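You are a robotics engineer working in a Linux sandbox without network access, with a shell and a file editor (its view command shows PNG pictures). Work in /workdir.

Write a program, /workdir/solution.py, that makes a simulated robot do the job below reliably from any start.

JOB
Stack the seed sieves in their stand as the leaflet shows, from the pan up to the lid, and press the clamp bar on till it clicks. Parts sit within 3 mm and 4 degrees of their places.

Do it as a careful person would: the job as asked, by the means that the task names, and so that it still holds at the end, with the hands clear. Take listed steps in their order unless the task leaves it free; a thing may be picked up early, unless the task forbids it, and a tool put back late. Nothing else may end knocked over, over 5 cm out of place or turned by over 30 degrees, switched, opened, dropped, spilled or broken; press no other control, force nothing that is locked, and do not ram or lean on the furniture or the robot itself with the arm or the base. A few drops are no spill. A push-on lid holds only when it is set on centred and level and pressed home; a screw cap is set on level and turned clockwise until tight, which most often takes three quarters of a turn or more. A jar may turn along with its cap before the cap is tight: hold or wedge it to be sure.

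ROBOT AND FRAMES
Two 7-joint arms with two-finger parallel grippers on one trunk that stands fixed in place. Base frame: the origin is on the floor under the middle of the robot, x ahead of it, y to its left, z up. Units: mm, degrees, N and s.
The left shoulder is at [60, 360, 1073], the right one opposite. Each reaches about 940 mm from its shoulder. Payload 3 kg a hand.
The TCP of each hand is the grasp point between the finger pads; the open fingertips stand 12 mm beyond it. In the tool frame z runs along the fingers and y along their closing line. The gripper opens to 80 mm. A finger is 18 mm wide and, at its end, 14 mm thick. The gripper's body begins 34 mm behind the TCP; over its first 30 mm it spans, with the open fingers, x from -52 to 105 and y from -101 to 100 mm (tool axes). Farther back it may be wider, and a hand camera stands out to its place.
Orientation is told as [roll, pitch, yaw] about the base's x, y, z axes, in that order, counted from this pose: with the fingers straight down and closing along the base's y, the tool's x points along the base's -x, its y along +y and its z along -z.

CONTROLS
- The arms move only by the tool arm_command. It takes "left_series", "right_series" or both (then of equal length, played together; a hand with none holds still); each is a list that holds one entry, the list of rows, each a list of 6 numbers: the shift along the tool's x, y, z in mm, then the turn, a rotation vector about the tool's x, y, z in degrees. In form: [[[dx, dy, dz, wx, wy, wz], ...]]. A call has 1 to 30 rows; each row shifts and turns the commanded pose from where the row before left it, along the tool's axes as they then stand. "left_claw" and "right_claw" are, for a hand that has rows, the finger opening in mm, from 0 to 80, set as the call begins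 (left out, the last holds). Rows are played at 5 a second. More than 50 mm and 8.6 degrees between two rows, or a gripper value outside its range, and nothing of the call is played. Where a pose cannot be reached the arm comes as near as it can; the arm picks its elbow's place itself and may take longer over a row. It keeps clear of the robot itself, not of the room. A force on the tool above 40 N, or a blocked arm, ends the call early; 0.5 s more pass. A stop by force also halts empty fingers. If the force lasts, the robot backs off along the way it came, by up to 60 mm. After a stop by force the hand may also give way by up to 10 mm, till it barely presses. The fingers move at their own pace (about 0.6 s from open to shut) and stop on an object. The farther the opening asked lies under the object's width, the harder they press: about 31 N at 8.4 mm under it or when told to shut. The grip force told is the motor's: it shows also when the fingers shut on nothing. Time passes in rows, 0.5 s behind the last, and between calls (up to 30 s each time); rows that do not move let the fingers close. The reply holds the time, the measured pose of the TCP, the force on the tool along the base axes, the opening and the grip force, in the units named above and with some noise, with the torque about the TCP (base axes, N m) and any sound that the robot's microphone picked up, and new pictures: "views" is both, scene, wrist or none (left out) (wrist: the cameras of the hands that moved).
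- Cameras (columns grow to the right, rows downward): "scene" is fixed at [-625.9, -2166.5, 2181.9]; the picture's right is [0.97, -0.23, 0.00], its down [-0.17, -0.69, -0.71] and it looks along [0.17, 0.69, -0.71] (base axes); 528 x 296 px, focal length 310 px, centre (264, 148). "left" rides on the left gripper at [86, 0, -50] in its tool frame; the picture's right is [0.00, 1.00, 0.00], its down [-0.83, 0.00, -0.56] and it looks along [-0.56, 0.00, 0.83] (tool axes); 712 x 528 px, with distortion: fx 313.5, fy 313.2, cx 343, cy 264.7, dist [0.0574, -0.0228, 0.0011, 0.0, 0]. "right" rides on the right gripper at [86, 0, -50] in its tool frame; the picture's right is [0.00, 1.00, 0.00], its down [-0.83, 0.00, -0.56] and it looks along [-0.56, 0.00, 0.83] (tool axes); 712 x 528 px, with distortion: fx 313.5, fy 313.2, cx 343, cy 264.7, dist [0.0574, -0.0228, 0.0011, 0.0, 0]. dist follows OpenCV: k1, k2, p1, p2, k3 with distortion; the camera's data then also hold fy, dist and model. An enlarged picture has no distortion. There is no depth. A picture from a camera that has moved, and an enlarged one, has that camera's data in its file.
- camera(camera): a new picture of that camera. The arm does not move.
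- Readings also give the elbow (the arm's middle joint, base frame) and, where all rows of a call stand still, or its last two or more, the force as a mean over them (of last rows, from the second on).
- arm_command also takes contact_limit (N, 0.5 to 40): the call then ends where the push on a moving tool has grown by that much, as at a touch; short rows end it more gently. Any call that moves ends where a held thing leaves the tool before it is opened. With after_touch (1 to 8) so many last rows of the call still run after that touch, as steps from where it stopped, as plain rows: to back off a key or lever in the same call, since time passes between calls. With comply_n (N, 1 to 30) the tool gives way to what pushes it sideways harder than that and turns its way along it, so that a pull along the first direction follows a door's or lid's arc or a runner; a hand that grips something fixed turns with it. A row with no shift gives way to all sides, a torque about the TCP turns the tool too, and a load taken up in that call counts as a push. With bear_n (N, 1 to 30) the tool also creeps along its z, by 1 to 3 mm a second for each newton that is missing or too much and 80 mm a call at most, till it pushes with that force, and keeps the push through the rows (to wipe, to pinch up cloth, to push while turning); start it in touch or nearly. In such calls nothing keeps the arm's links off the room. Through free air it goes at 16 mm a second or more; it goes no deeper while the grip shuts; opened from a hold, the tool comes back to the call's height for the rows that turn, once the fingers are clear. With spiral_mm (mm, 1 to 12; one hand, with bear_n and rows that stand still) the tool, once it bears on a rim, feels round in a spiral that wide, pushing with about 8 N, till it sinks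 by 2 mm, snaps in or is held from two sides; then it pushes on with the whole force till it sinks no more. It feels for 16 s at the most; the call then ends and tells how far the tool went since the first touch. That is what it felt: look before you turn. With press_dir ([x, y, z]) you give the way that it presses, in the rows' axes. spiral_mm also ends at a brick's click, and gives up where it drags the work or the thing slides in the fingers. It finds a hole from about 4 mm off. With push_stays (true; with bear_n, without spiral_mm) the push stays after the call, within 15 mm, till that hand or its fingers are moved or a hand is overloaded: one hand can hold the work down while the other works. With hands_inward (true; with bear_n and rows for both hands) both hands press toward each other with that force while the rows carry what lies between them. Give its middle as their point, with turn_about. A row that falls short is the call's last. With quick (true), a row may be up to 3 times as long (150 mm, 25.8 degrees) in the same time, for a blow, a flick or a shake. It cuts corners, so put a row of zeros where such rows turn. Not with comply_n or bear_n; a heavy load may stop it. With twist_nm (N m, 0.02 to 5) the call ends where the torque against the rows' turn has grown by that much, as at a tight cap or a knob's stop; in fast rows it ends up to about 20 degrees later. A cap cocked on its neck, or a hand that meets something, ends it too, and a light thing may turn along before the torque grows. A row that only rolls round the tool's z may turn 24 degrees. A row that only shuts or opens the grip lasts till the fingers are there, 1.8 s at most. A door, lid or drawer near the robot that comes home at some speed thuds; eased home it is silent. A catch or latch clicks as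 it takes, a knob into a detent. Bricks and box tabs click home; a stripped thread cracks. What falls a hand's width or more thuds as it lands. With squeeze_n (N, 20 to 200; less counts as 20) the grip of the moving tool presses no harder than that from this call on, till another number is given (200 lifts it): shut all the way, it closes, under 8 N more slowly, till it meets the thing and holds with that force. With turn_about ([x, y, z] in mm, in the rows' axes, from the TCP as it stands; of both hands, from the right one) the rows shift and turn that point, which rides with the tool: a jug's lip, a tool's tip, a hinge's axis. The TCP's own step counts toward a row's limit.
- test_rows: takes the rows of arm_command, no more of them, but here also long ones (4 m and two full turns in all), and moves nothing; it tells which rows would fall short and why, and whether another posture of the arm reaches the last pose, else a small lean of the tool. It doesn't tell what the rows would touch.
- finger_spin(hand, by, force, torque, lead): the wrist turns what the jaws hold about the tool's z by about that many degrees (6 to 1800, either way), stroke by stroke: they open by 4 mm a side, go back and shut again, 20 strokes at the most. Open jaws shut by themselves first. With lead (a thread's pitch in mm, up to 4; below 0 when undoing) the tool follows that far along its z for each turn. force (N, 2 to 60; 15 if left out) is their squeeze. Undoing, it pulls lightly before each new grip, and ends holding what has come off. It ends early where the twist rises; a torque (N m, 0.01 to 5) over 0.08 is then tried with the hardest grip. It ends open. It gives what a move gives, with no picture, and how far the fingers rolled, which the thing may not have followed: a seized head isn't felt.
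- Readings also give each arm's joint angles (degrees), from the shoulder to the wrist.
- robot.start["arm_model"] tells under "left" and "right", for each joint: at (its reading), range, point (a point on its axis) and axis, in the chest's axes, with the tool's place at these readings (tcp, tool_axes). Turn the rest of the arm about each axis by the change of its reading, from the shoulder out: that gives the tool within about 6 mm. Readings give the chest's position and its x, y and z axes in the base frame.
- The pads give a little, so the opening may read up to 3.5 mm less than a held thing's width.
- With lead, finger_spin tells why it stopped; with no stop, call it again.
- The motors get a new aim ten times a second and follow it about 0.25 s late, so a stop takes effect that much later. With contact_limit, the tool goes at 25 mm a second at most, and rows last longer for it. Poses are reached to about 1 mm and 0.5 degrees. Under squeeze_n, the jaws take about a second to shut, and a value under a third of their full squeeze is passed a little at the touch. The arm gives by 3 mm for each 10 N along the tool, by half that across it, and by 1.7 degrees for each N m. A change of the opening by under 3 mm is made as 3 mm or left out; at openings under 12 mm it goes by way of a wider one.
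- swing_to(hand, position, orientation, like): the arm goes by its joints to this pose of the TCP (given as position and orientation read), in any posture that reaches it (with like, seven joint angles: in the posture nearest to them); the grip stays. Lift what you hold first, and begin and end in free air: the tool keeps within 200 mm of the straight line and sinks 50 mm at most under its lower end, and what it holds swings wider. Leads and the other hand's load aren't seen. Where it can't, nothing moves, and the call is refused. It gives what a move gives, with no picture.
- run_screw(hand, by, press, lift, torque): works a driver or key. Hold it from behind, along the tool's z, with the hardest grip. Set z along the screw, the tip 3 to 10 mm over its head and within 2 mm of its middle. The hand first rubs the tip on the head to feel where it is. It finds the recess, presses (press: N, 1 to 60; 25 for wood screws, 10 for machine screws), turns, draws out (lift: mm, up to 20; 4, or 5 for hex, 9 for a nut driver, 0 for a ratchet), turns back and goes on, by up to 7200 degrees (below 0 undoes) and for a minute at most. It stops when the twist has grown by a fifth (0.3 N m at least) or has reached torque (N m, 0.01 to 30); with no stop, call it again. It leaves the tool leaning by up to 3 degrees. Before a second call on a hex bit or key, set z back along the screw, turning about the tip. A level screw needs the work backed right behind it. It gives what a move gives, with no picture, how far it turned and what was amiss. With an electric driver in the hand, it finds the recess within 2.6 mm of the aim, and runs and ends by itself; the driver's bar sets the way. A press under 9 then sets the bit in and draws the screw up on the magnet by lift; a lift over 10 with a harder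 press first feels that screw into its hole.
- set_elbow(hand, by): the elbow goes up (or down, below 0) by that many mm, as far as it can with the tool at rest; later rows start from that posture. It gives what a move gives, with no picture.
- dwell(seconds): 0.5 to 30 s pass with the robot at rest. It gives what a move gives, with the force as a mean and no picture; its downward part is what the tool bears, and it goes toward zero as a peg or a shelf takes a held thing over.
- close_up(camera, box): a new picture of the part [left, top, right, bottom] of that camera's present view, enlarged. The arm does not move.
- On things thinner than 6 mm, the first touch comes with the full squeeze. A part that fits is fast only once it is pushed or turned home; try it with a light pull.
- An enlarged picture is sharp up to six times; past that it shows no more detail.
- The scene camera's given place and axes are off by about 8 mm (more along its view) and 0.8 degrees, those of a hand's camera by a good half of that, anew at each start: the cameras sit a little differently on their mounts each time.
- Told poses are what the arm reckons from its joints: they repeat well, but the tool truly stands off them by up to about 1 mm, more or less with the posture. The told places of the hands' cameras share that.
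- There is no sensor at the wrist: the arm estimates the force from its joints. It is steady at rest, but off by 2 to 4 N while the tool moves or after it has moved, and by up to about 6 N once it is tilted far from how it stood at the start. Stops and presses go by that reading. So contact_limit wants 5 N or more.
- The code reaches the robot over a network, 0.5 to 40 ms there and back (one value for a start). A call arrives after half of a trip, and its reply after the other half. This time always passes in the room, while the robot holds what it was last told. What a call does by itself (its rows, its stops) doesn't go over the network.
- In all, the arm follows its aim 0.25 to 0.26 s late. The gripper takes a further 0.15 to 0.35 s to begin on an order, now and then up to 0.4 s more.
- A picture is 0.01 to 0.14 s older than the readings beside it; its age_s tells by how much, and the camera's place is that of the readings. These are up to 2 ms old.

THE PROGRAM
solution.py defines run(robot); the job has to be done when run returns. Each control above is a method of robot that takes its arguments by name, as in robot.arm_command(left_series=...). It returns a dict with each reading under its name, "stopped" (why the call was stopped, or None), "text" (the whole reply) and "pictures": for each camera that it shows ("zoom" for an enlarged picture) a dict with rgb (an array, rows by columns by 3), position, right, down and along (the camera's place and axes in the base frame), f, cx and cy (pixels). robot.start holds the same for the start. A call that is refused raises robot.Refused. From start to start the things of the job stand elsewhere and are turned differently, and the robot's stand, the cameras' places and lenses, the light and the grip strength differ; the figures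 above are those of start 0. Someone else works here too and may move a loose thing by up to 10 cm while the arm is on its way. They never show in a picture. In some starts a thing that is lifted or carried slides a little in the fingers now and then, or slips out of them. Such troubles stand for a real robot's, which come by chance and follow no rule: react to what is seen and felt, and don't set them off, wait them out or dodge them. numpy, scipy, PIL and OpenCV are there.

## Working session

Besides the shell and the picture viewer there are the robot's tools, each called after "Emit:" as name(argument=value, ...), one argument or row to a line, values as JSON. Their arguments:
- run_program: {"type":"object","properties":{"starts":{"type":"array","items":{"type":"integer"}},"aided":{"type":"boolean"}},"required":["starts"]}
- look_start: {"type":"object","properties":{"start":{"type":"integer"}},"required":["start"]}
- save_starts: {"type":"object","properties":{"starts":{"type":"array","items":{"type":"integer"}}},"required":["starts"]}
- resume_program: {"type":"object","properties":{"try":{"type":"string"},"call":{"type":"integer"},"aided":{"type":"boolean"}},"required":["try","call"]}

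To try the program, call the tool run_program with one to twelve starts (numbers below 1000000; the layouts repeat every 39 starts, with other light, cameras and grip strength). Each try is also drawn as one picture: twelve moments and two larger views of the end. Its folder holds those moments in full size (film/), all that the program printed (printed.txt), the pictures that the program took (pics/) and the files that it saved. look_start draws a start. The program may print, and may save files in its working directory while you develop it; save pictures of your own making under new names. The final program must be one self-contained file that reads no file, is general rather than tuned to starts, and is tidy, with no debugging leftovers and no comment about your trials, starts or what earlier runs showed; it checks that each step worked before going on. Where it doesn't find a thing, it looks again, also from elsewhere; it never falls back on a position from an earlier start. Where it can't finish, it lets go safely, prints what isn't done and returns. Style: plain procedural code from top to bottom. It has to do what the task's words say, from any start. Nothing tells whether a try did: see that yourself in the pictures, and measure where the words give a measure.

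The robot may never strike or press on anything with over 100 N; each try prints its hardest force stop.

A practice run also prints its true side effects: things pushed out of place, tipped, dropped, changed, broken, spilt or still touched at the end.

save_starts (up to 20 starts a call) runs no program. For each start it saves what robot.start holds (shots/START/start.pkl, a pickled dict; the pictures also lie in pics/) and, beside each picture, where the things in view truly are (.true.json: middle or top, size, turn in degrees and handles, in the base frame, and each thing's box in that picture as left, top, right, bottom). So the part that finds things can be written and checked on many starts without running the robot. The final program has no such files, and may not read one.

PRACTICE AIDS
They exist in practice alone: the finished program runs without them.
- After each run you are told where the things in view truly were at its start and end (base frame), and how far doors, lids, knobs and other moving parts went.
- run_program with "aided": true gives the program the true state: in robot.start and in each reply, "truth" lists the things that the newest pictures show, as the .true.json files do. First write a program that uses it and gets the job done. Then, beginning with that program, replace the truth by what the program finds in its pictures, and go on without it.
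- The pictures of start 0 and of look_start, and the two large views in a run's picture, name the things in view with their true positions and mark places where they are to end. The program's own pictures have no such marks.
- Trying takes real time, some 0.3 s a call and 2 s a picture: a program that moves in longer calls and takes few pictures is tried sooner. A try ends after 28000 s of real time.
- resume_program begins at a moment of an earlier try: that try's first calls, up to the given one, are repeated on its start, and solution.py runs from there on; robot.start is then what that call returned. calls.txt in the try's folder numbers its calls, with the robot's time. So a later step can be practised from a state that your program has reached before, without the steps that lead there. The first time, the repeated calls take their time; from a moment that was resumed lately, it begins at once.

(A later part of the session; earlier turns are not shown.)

View /workdir/view/layouts0.png

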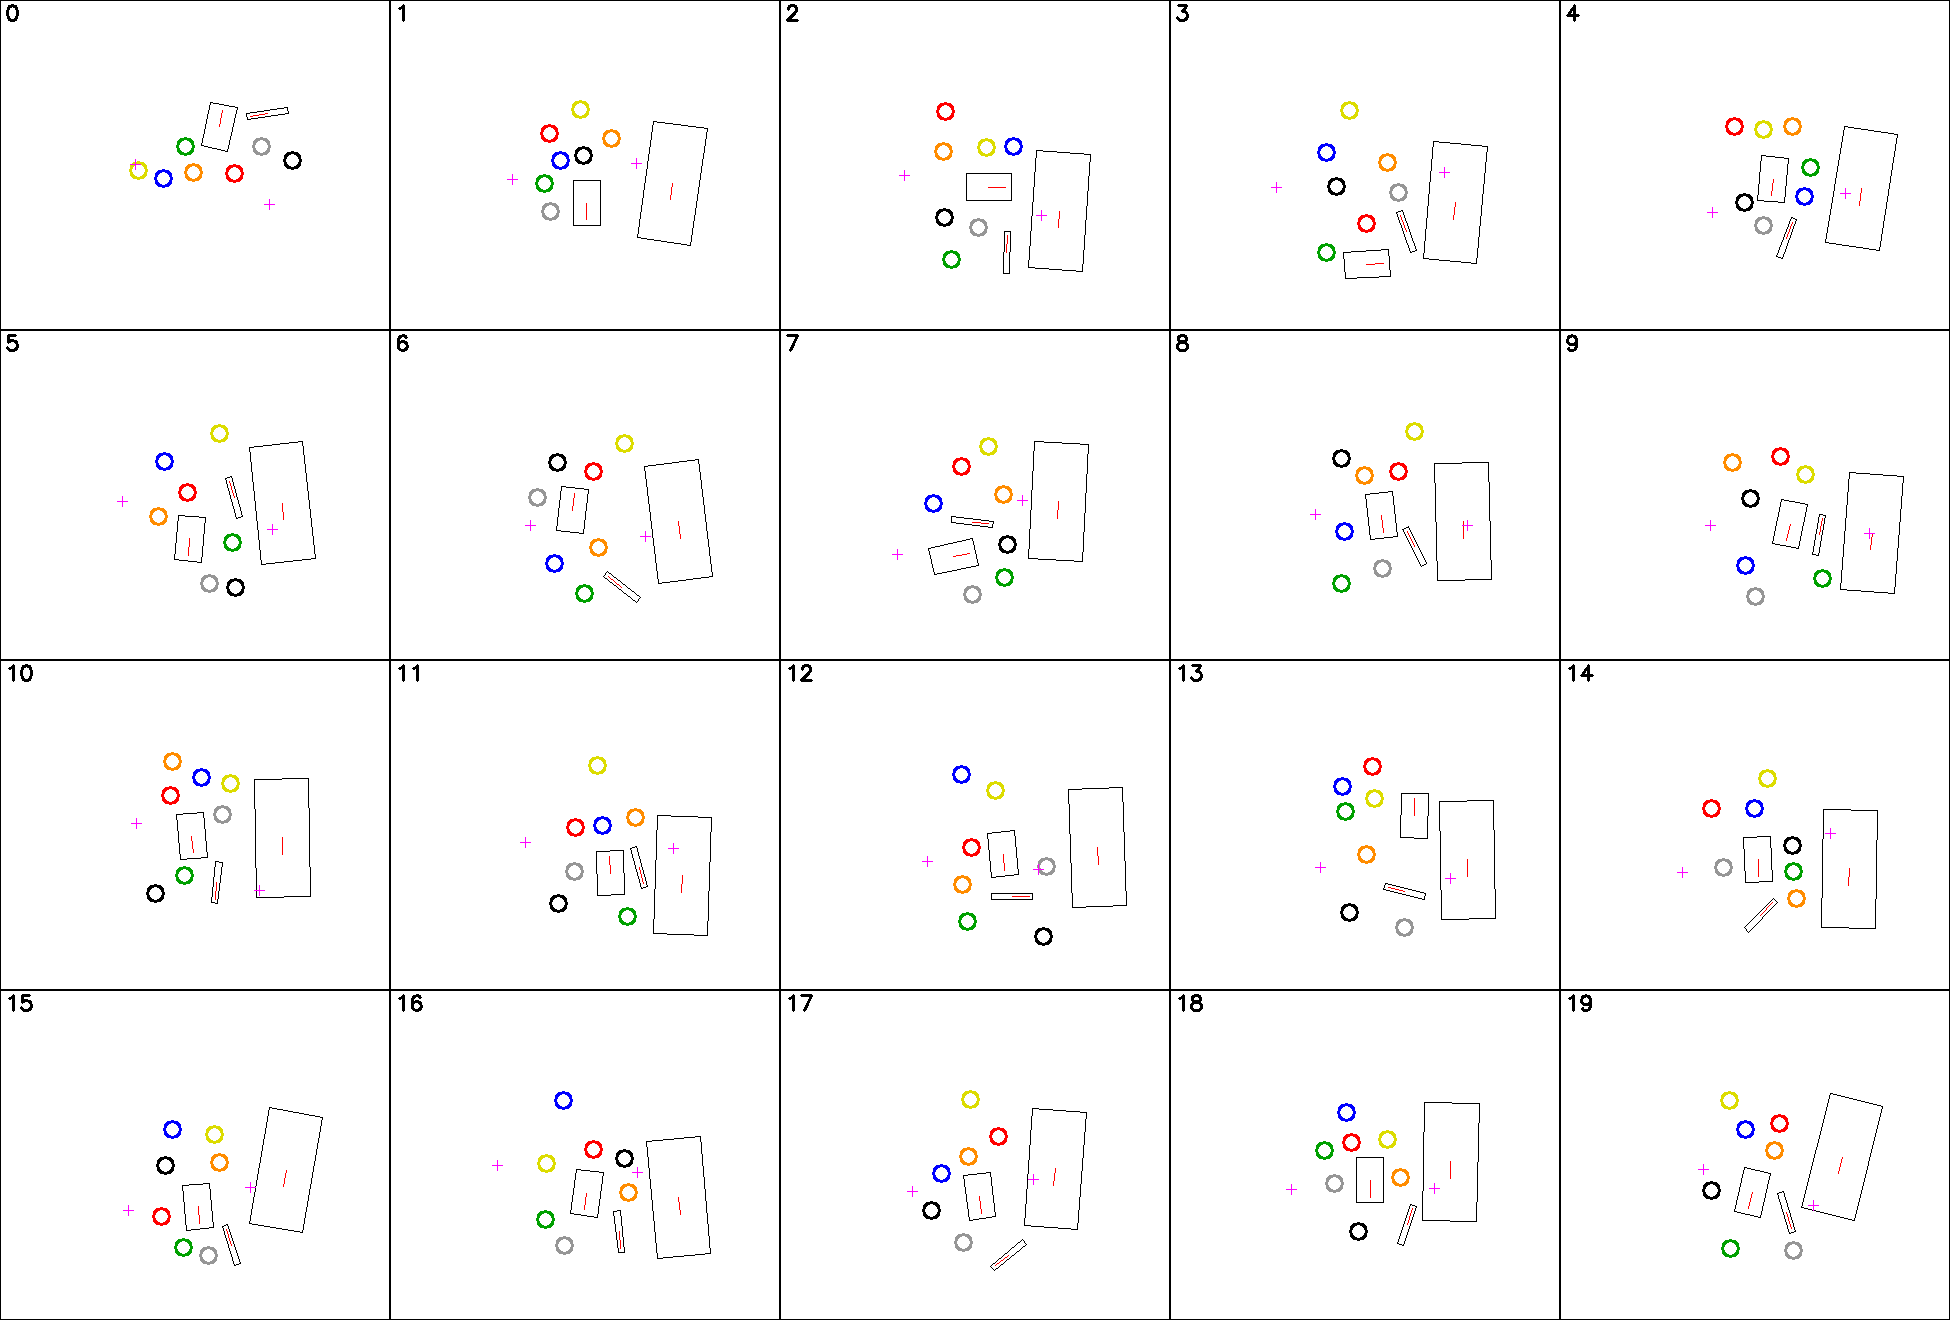

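View /workdir/view/layouts1.png

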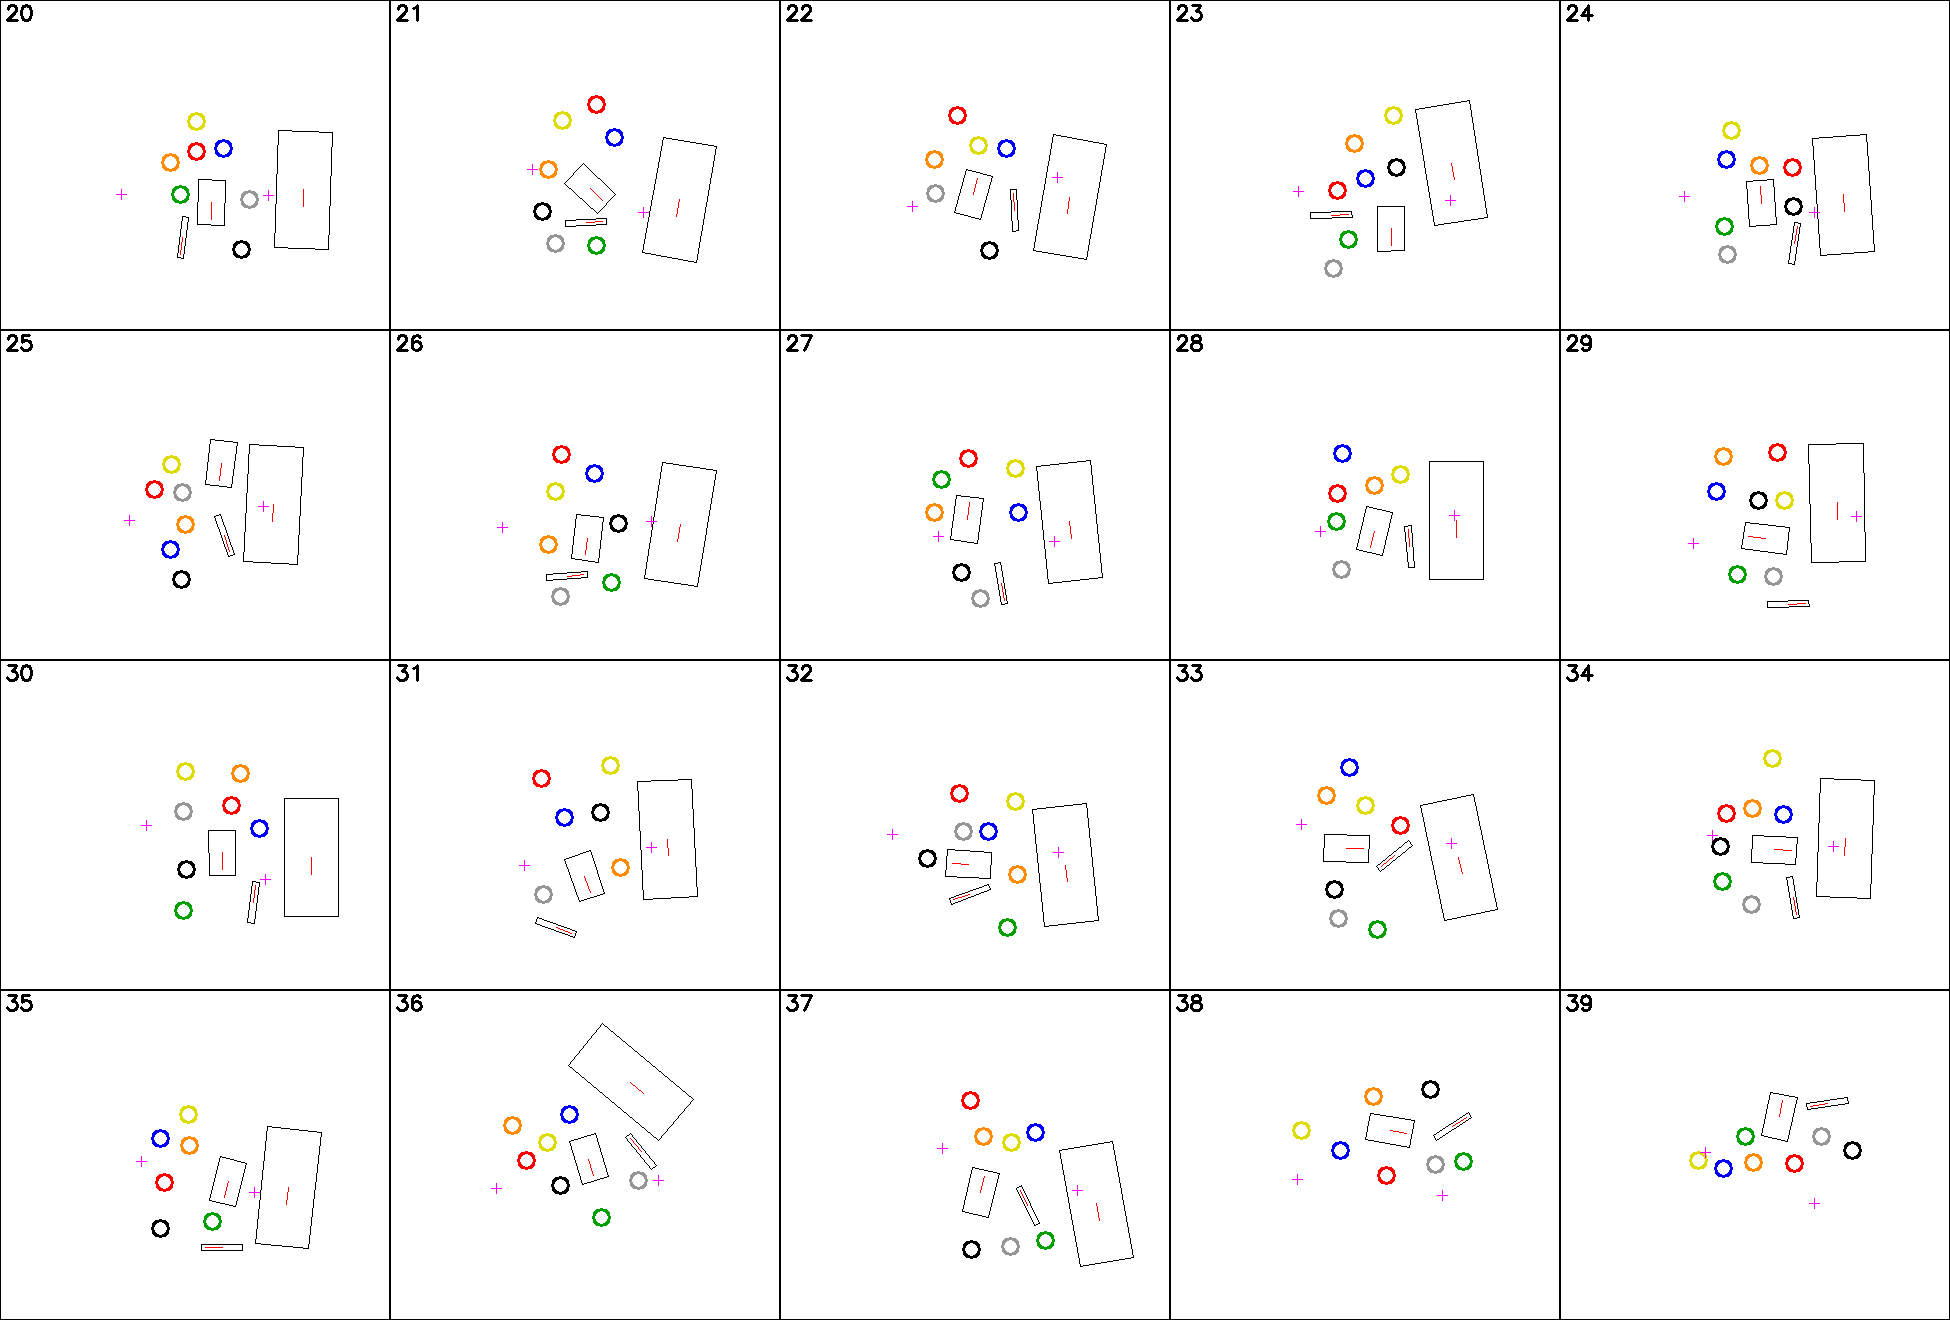

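```bash
cd /workdir; cat > dev/mont.py <<'E'
import cv2,numpy as np,sys
out=sys.argv[1]; cols=int(sys.argv[2]); sc=float(sys.argv[3]); fs=sys.argv[4:]
ims=[cv2.imread(f) for f in fs]
H=max(i.shape[0] for i in ims);W=max(i.shape[1] for i in ims)
ims=[cv2.copyMakeBorder(i,0,H-i.shape[0],0,W-i.shape[1],0) for i in ims]
ims=[cv2.resize(i,None,fx=sc,fy=sc,interpolation=cv2.INTER_AREA if sc<1 else cv2.INTER_CUBIC) for i in ims]
for i,f in zip(ims,fs): cv2.putText(i,f[-34:],(3,12),0,.4,(0,0,255),1)
while len(ims)%cols: ims.append(np.zeros_like(ims[0]))
cv2.imwrite(out,np.vstack([np.hstack(ims[i:i+cols]) for i in range(0,len(ims),cols)]))
E
python3 dev/mont.py view/m.png 4 0.7 $(for s in 2 3 4 25 36 38; do echo shots/$s/pics/000_left.png shots/$s/pics/000_right.png; done)
```

```text
(no output)
```

View /workdir/view/m.png

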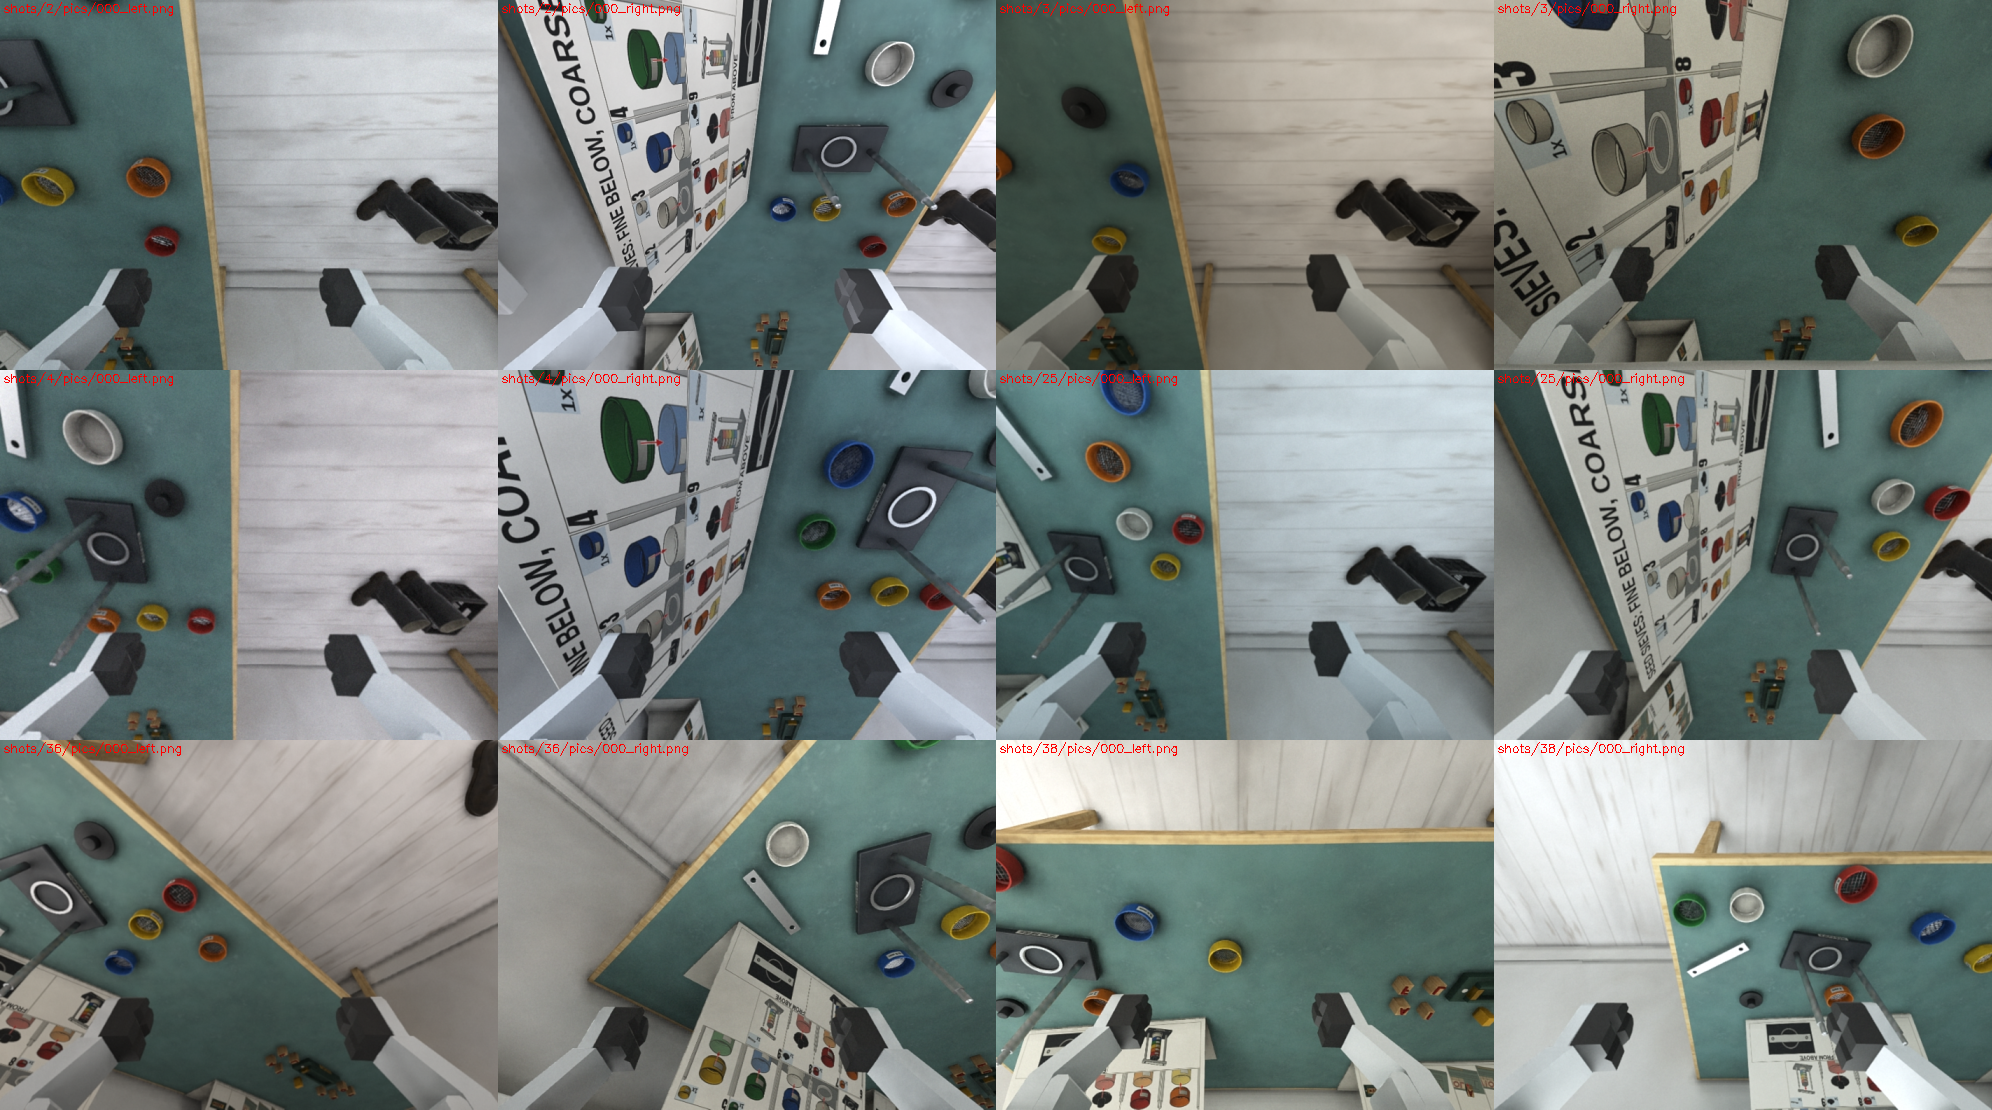

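```bash
cd /workdir; cat > dev/base.py <<'E'
import numpy as np, cv2, pickle
from scipy.spatial.transform import Rotation as Rot
R0=np.diag([-1.,1,-1])
CAM_P=np.array([86.,0,-50]); 
CAM_R=np.array([[0,1,0],[-.827,0,-.562],[-.562,0,.827]])
S={}
def ori(rpy): return Rot.from_euler('xyz',rpy,degrees=True).as_matrix()@R0
def pose(h): return np.array(S['r'][h+'_position'],float), ori(S['r'][h+'_orientation'])
def rows_to(p0,Ra,p1,Rb,step=40,turn=8):
    rv=Rot.from_matrix(Ra.T@Rb).as_rotvec(degrees=True)
    n=max(1,int(np.ceil(max(np.linalg.norm(p1-p0)/step,np.linalg.norm(rv)/turn))))
    rows=[];R=Ra
    for i in range(n):
        rows.append([*(R.T@(p1-p0)/n),*(rv/n)]); R=R@Rot.from_rotvec(rv/n,degrees=True).as_matrix()
    return [[float(v) for v in r] for r in rows]
def go(robot,h,p,R,step=40,**k):
    rows=rows_to(*pose(h),np.array(p,float),R,step)
    for i in range(0,len(rows),30):
        S['r']=r=robot.arm_command(**{h+'_series':[rows[i:i+30]]},**k)
    q,Q=pose(h)
    print('go',h,np.round(p,1),'err',np.round(q-p,1),round(np.degrees(Rot.from_matrix(Q.T@R).magnitude()),2),r['stopped'],'F',r[h+'_ft_force'],'w',r[h+'_gripper_width'],'t',r['clock'],'q',r[h+'_joint angles'])
    return r
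def box_of(pic,P,rad):
    d=np.array(P)-pic['position']; z=d@pic['along']
    u=pic['cx']+pic['f']*(d@pic['right'])/z; v=pic['cy']+pic['f']*(d@pic['down'])/z; r=rad*pic['f']/z
    return [int(max(0,u-r*1.35)),int(max(0,v-r)),int(min(712,u+r*1.35)),int(min(528,v+r))]
def look_from(C,T,yaw):
    C=np.array(C,float);T=np.array(T,float)
    a=(T-C)/np.linalg.norm(T-C); r=np.array([-np.sin(np.radians(yaw)),np.cos(np.radians(yaw)),0]); r-=a*(r@a); r/=np.linalg.norm(r)
    R=np.array([r,np.cross(a,r),a]).T@CAM_R
    R=Rot.from_matrix(R).as_matrix()
    return C-R@CAM_P,R
E
cat dev/base.py > solution.py; cat >> solution.py <<'E'
def run(robot):
    S['r']=robot.start
    print(robot.start.get('truth'))
    go(robot,'left',[560,330,1100],ori([0,0,0]))
    h='right'
    p,R=look_from([700,-90,1080],[1020,-90,870],0)
    go(robot,h,p,R)
    r=robot.camera(camera=h); print(r['text']); pic=r['pictures'][h]
    for b in ([180,120,350,250],[330,120,500,250],[180,220,350,350],[330,220,500,350],[170,110,520,370]):
        r=robot.close_up(camera=h,box=b)
    print(r['text'],{k:v for k,v in r['pictures']['zoom'].items() if k!='rgb'},r['pictures']['zoom']['rgb'].shape)
    go(robot,h,[600,-120,1050],ori([0,0,0]))
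    go(robot,h,[680,-110,980],ori([0,0,0]))
    pic=robot.camera(camera=h)['pictures'][h]
    for P,rad in (([797,-87,750],70),([719+15,-73,910],25),([858,-100,910],25),([725,-237,755],45),([844,-258,750],70),([630,-142,755],45),([727,34,755],45)):
        robot.close_up(camera=h,box=box_of(pic,P,rad))
E
```

```text
(no output)
```

Emit:
run_program(
  starts=[0],
  aided=true,
)

```text
start 0: the program ran to its end; ended at 7 s after 18 calls; force stops 0; side effects: none; picture: runs/004_start0/film.png
truly, at the start (base frame, mm): sieve stand middle [797.0, -87.0, 832.0], turned -12.0 degrees; seed pan middle [725.0, -237.0, 753.0], turned -8.0 degrees; blue sieve middle [614.0, 112.0, 753.0], turned -47.0 degrees; green sieve middle [727.0, 34.0, 753.0], turned -103.0 degrees; yellow sieve middle [642.0, 202.0, 753.0], turned -9.0 degrees; orange sieve middle [633.0, 7.0, 753.0], turned 81.0 degrees; red sieve middle [630.0, -142.0, 753.0], turned 138.0 degrees; sieve lid middle [678.0, -348.0, 753.0], turned 83.0 degrees; clamp bar middle [844.0, -258.0, 746.0], turned 99.0 degrees
truly, at the end (base frame, mm): sieve stand middle [797.0, -87.0, 832.0], turned -12.0 degrees; seed pan middle [725.0, -237.0, 753.0], turned -8.0 degrees; blue sieve middle [614.0, 112.0, 753.0], turned -47.0 degrees; green sieve middle [727.0, 34.0, 753.0], turned -103.0 degrees; yellow sieve middle [642.0, 202.0, 753.0], turned -9.0 degrees; orange sieve middle [633.0, 7.0, 753.0], turned 81.0 degrees; red sieve middle [630.0, -142.0, 753.0], turned 138.0 degrees; sieve lid middle [678.0, -348.0, 753.0], turned 83.0 degrees; clamp bar middle [844.0, -258.0, 746.0], turned 99.0 degrees; leaflet middle [1031.0, -46.0, 873.0], turned -88.0 degrees
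[{'name': 'sieve stand', 'centre': [797.0, -87.0, 832.0], 'size': [160.0, 96.0, 183.0], 'yaw': -12.0, 'tilt': 0, 'foot_top_z': [740.0, 923.0]}, {'name': 'seed pan', 'centre': [725.0, -237.0, 753.0], 'size': [59.0, 59.0, 27.0], 'yaw': -8.0, 'tilt': 0, 'foot_top_z': [740.0, 767.0]}, {'name': 'blue sieve', 'centre': [614.0, 112.0, 753.0], 'size': [59.0, 59.0, 27.0], 'yaw': -47.0, 'tilt': 0, 'foot_top_z': [740.0, 767.0]}, {'name': 'green sieve', 'centre': [727.0, 34.0, 753.0], 'size': [59.0, 59.0, 27.0], 'yaw': -103.0, 'tilt': 0, 'foot_top_z': [740.0, 767.0]}, {'name': 'yellow sieve', 'centre': [642.0, 202.0, 753.0], 'size': [59.0, 59.0, 27.0], 'yaw': -9.0, 'tilt': 0, 'foot_top_z': [740.0, 767.0]}, {'name': 'orange sieve', 'centre': [633.0, 7.0, 753.0], 'size': [59.0, 59.0, 27.0], 'yaw': 81.0, 'tilt': 0, 'foot_top_z': [740.0, 767.0]}, {'name': 'red sieve', 'centre': [630.0, -142.0, 753.0], 'size': [59.0, 59.0, 27.0], 'yaw': 138.0, 'tilt': 0, 'foot_top_z': [740.0, 767.0]}, {'name': 'sieve lid', 'centre': [678.0, -348.0, 753.0], 'size': [58.0, 58.0, 26.0], 'yaw': 83.0, 'tilt': 0, 'foot_top_z': [740.0, 766.0]}, {'name': 'clamp bar', 'centre': [844.0, -258.0, 746.0], 'size': [148.0, 22.0, 12.0], 'yaw': 99.0, 'tilt': 0, 'foot_top_z': [740.0, 752.0]}]
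go left [ 560  330 1100] err [-0.4  0.6  0.1] 0.22 None F [1.1, 1.2, -0.2] w 80.0 t 1.5 q [2.5, -9.4, 0.7, 125.0, 0.2, 64.2, 3.1]
go right [ 798.6  -90.  1066.8] err [-0.3  0.9 -0.3] 0.03 None F [0.4, -1.4, -0.4] w 80.0 t 4.0 q [15.7, 33.7, 7.6, 77.8, -16.4, 48.7, 30.0]
taken
2.04 times; it has an f, cx and cy of its own {'position': array([ 699.5,  -89.7, 1079.9]), 'right': array([0.0012, 1.    , 0.0014]), 'down': array([ 0.5477, -0.0019,  0.8367]), 'along': array([ 8.367e-01, -2.000e-04, -5.477e-01]), 'f': 639.7, 'cx': 352.1, 'cy': 312.4, 'age_s': 0.046} (526, 712, 3)
go right [ 600 -120 1050] err [-0.7 -1.1  0.5] 0.4 None F [1.7, -0.7, 0.8] w 80.0 t 5.9 q [12.0, 8.2, 12.5, 111.4, -2.2, 60.2, 25.5]
go right [ 680 -110  980] err [-0.2  0.3 -0.8] 0.28 None F [-0.4, -0.8, 1.5] w 80.0 t 7.0 q [12.7, 26.4, 10.9, 96.1, -5.8, 58.4, 25.4]
```

```bash
cd /workdir; ls runs/004_start0 runs/004_start0/pics runs/004_start0/film; cat runs/004_start0/calls.txt | cut -c1-200; cd runs/004_start0/pics; python3 ../../../dev/mont.py ../../../view/m.png 3 0.9 $(ls *.png | grep -v 000_ | head -6)
```

```text
runs/004_start0:
calls.txt
film
film.png
pics
printed.txt
solution.py

runs/004_start0/film:
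00_0s.png
01_0s.png
02_0s.png
03_6s.png
04_6s.png
05_6s.png
06_6s.png
07_6s.png
08_6s.png
09_7s.png
10_7s.png
11_7s.png

runs/004_start0/pics:
000_left.json
000_left.png
000_right.json
000_right.png
000_scene.json
000_scene.png
003_right.json
003_right.png
004_zoom.json
004_zoom.png
005_zoom.json
005_zoom.png
006_zoom.json
006_zoom.png
007_zoom.json
007_zoom.png
008_zoom.json
008_zoom.png
012_right.json
012_right.png
013_zoom.json
013_zoom.png
014_zoom.json
014_zoom.png
015_zoom.json
015_zoom.png
016_zoom.json
016_zoom.png
017_zoom.json
017_zoom.png
018_zoom.json
018_zoom.png
019_zoom.json
019_zoom.png
1 1.5 s arm_command
2 4.0 s arm_command
3 4.0 s camera
4 4.0 s close_up
5 4.1 s close_up
6 4.1 s close_up
7 4.1 s close_up
8 4.2 s close_up
9 5.9 s arm_command
10 7.0 s arm_command
11 7.0 s camera
12 7.0 s close_up
13 7.1 s close_up
14 7.1 s close_up
15 7.1 s close_up
16 7.2 s close_up
17 7.2 s close_up
18 7.2 s close_up
```

View /workdir/view/m.png

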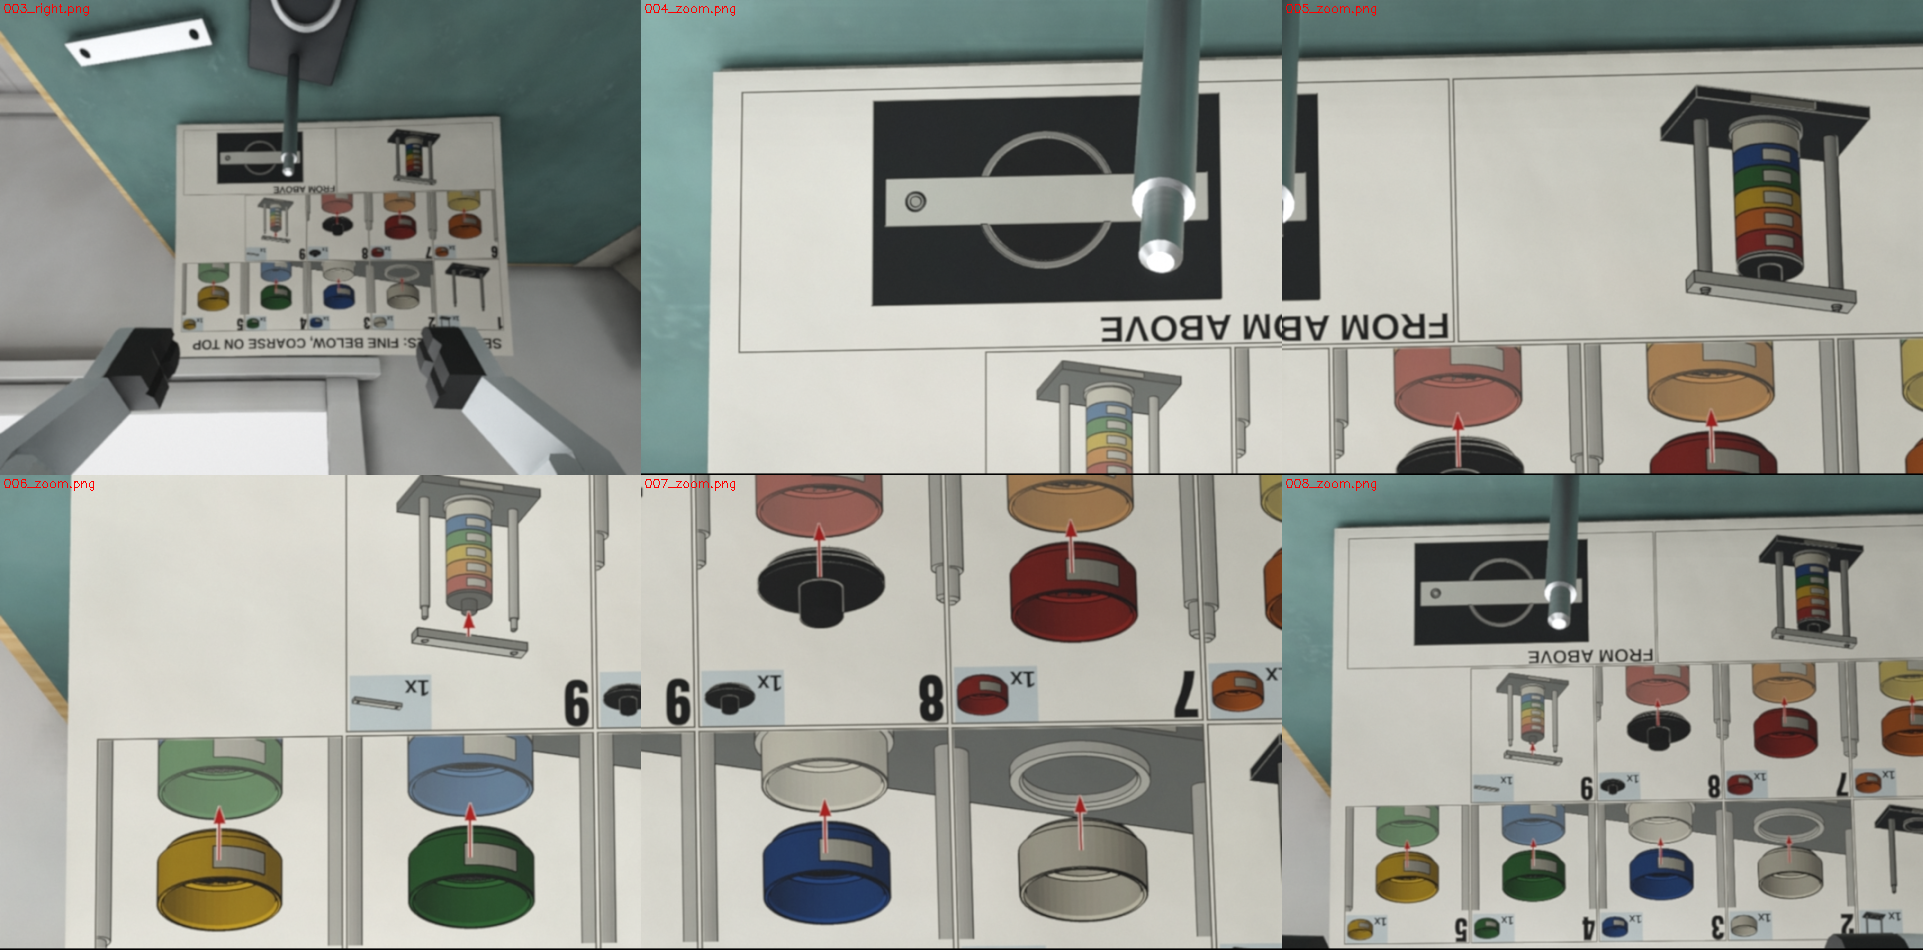

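View /workdir/runs/004_start0/film.png

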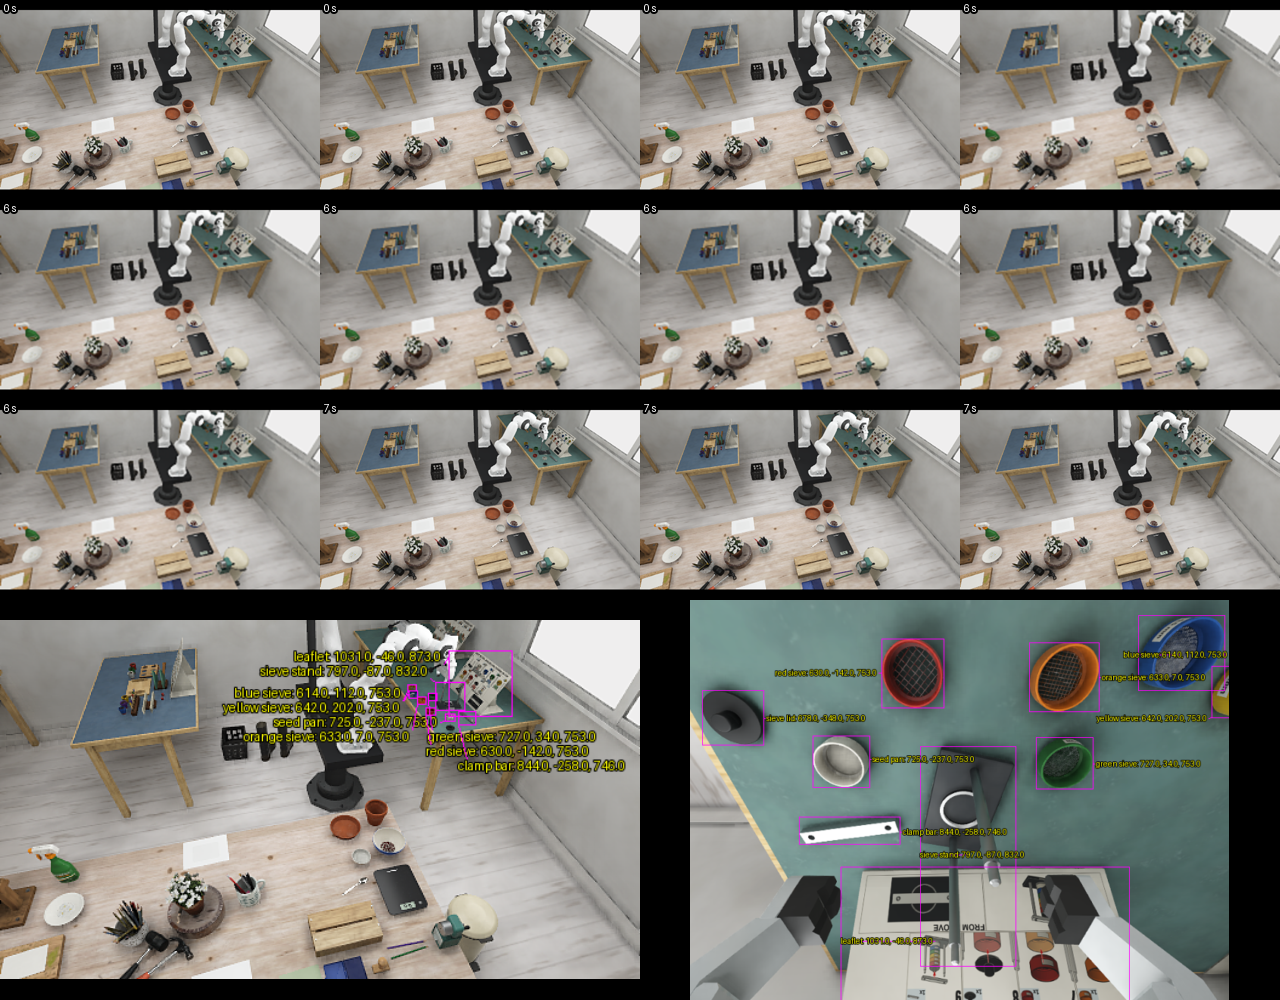

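```bash
cd /workdir/runs/004_start0/pics; python3 ../../../dev/mont.py ../../../view/m.png 3 0.9 013_zoom.png 014_zoom.png 015_zoom.png 016_zoom.png 017_zoom.png 018_zoom.png 019_zoom.png 012_right.png; python3 -c "
import cv2
a=cv2.imread('005_zoom.png')[40:400,380:712][::-1,::-1]
cv2.imwrite('/workdir/view/a.png',cv2.resize(a,None,fx=2.5,fy=2.5,interpolation=cv2.INTER_CUBIC))"
```

```text
(no output)
```

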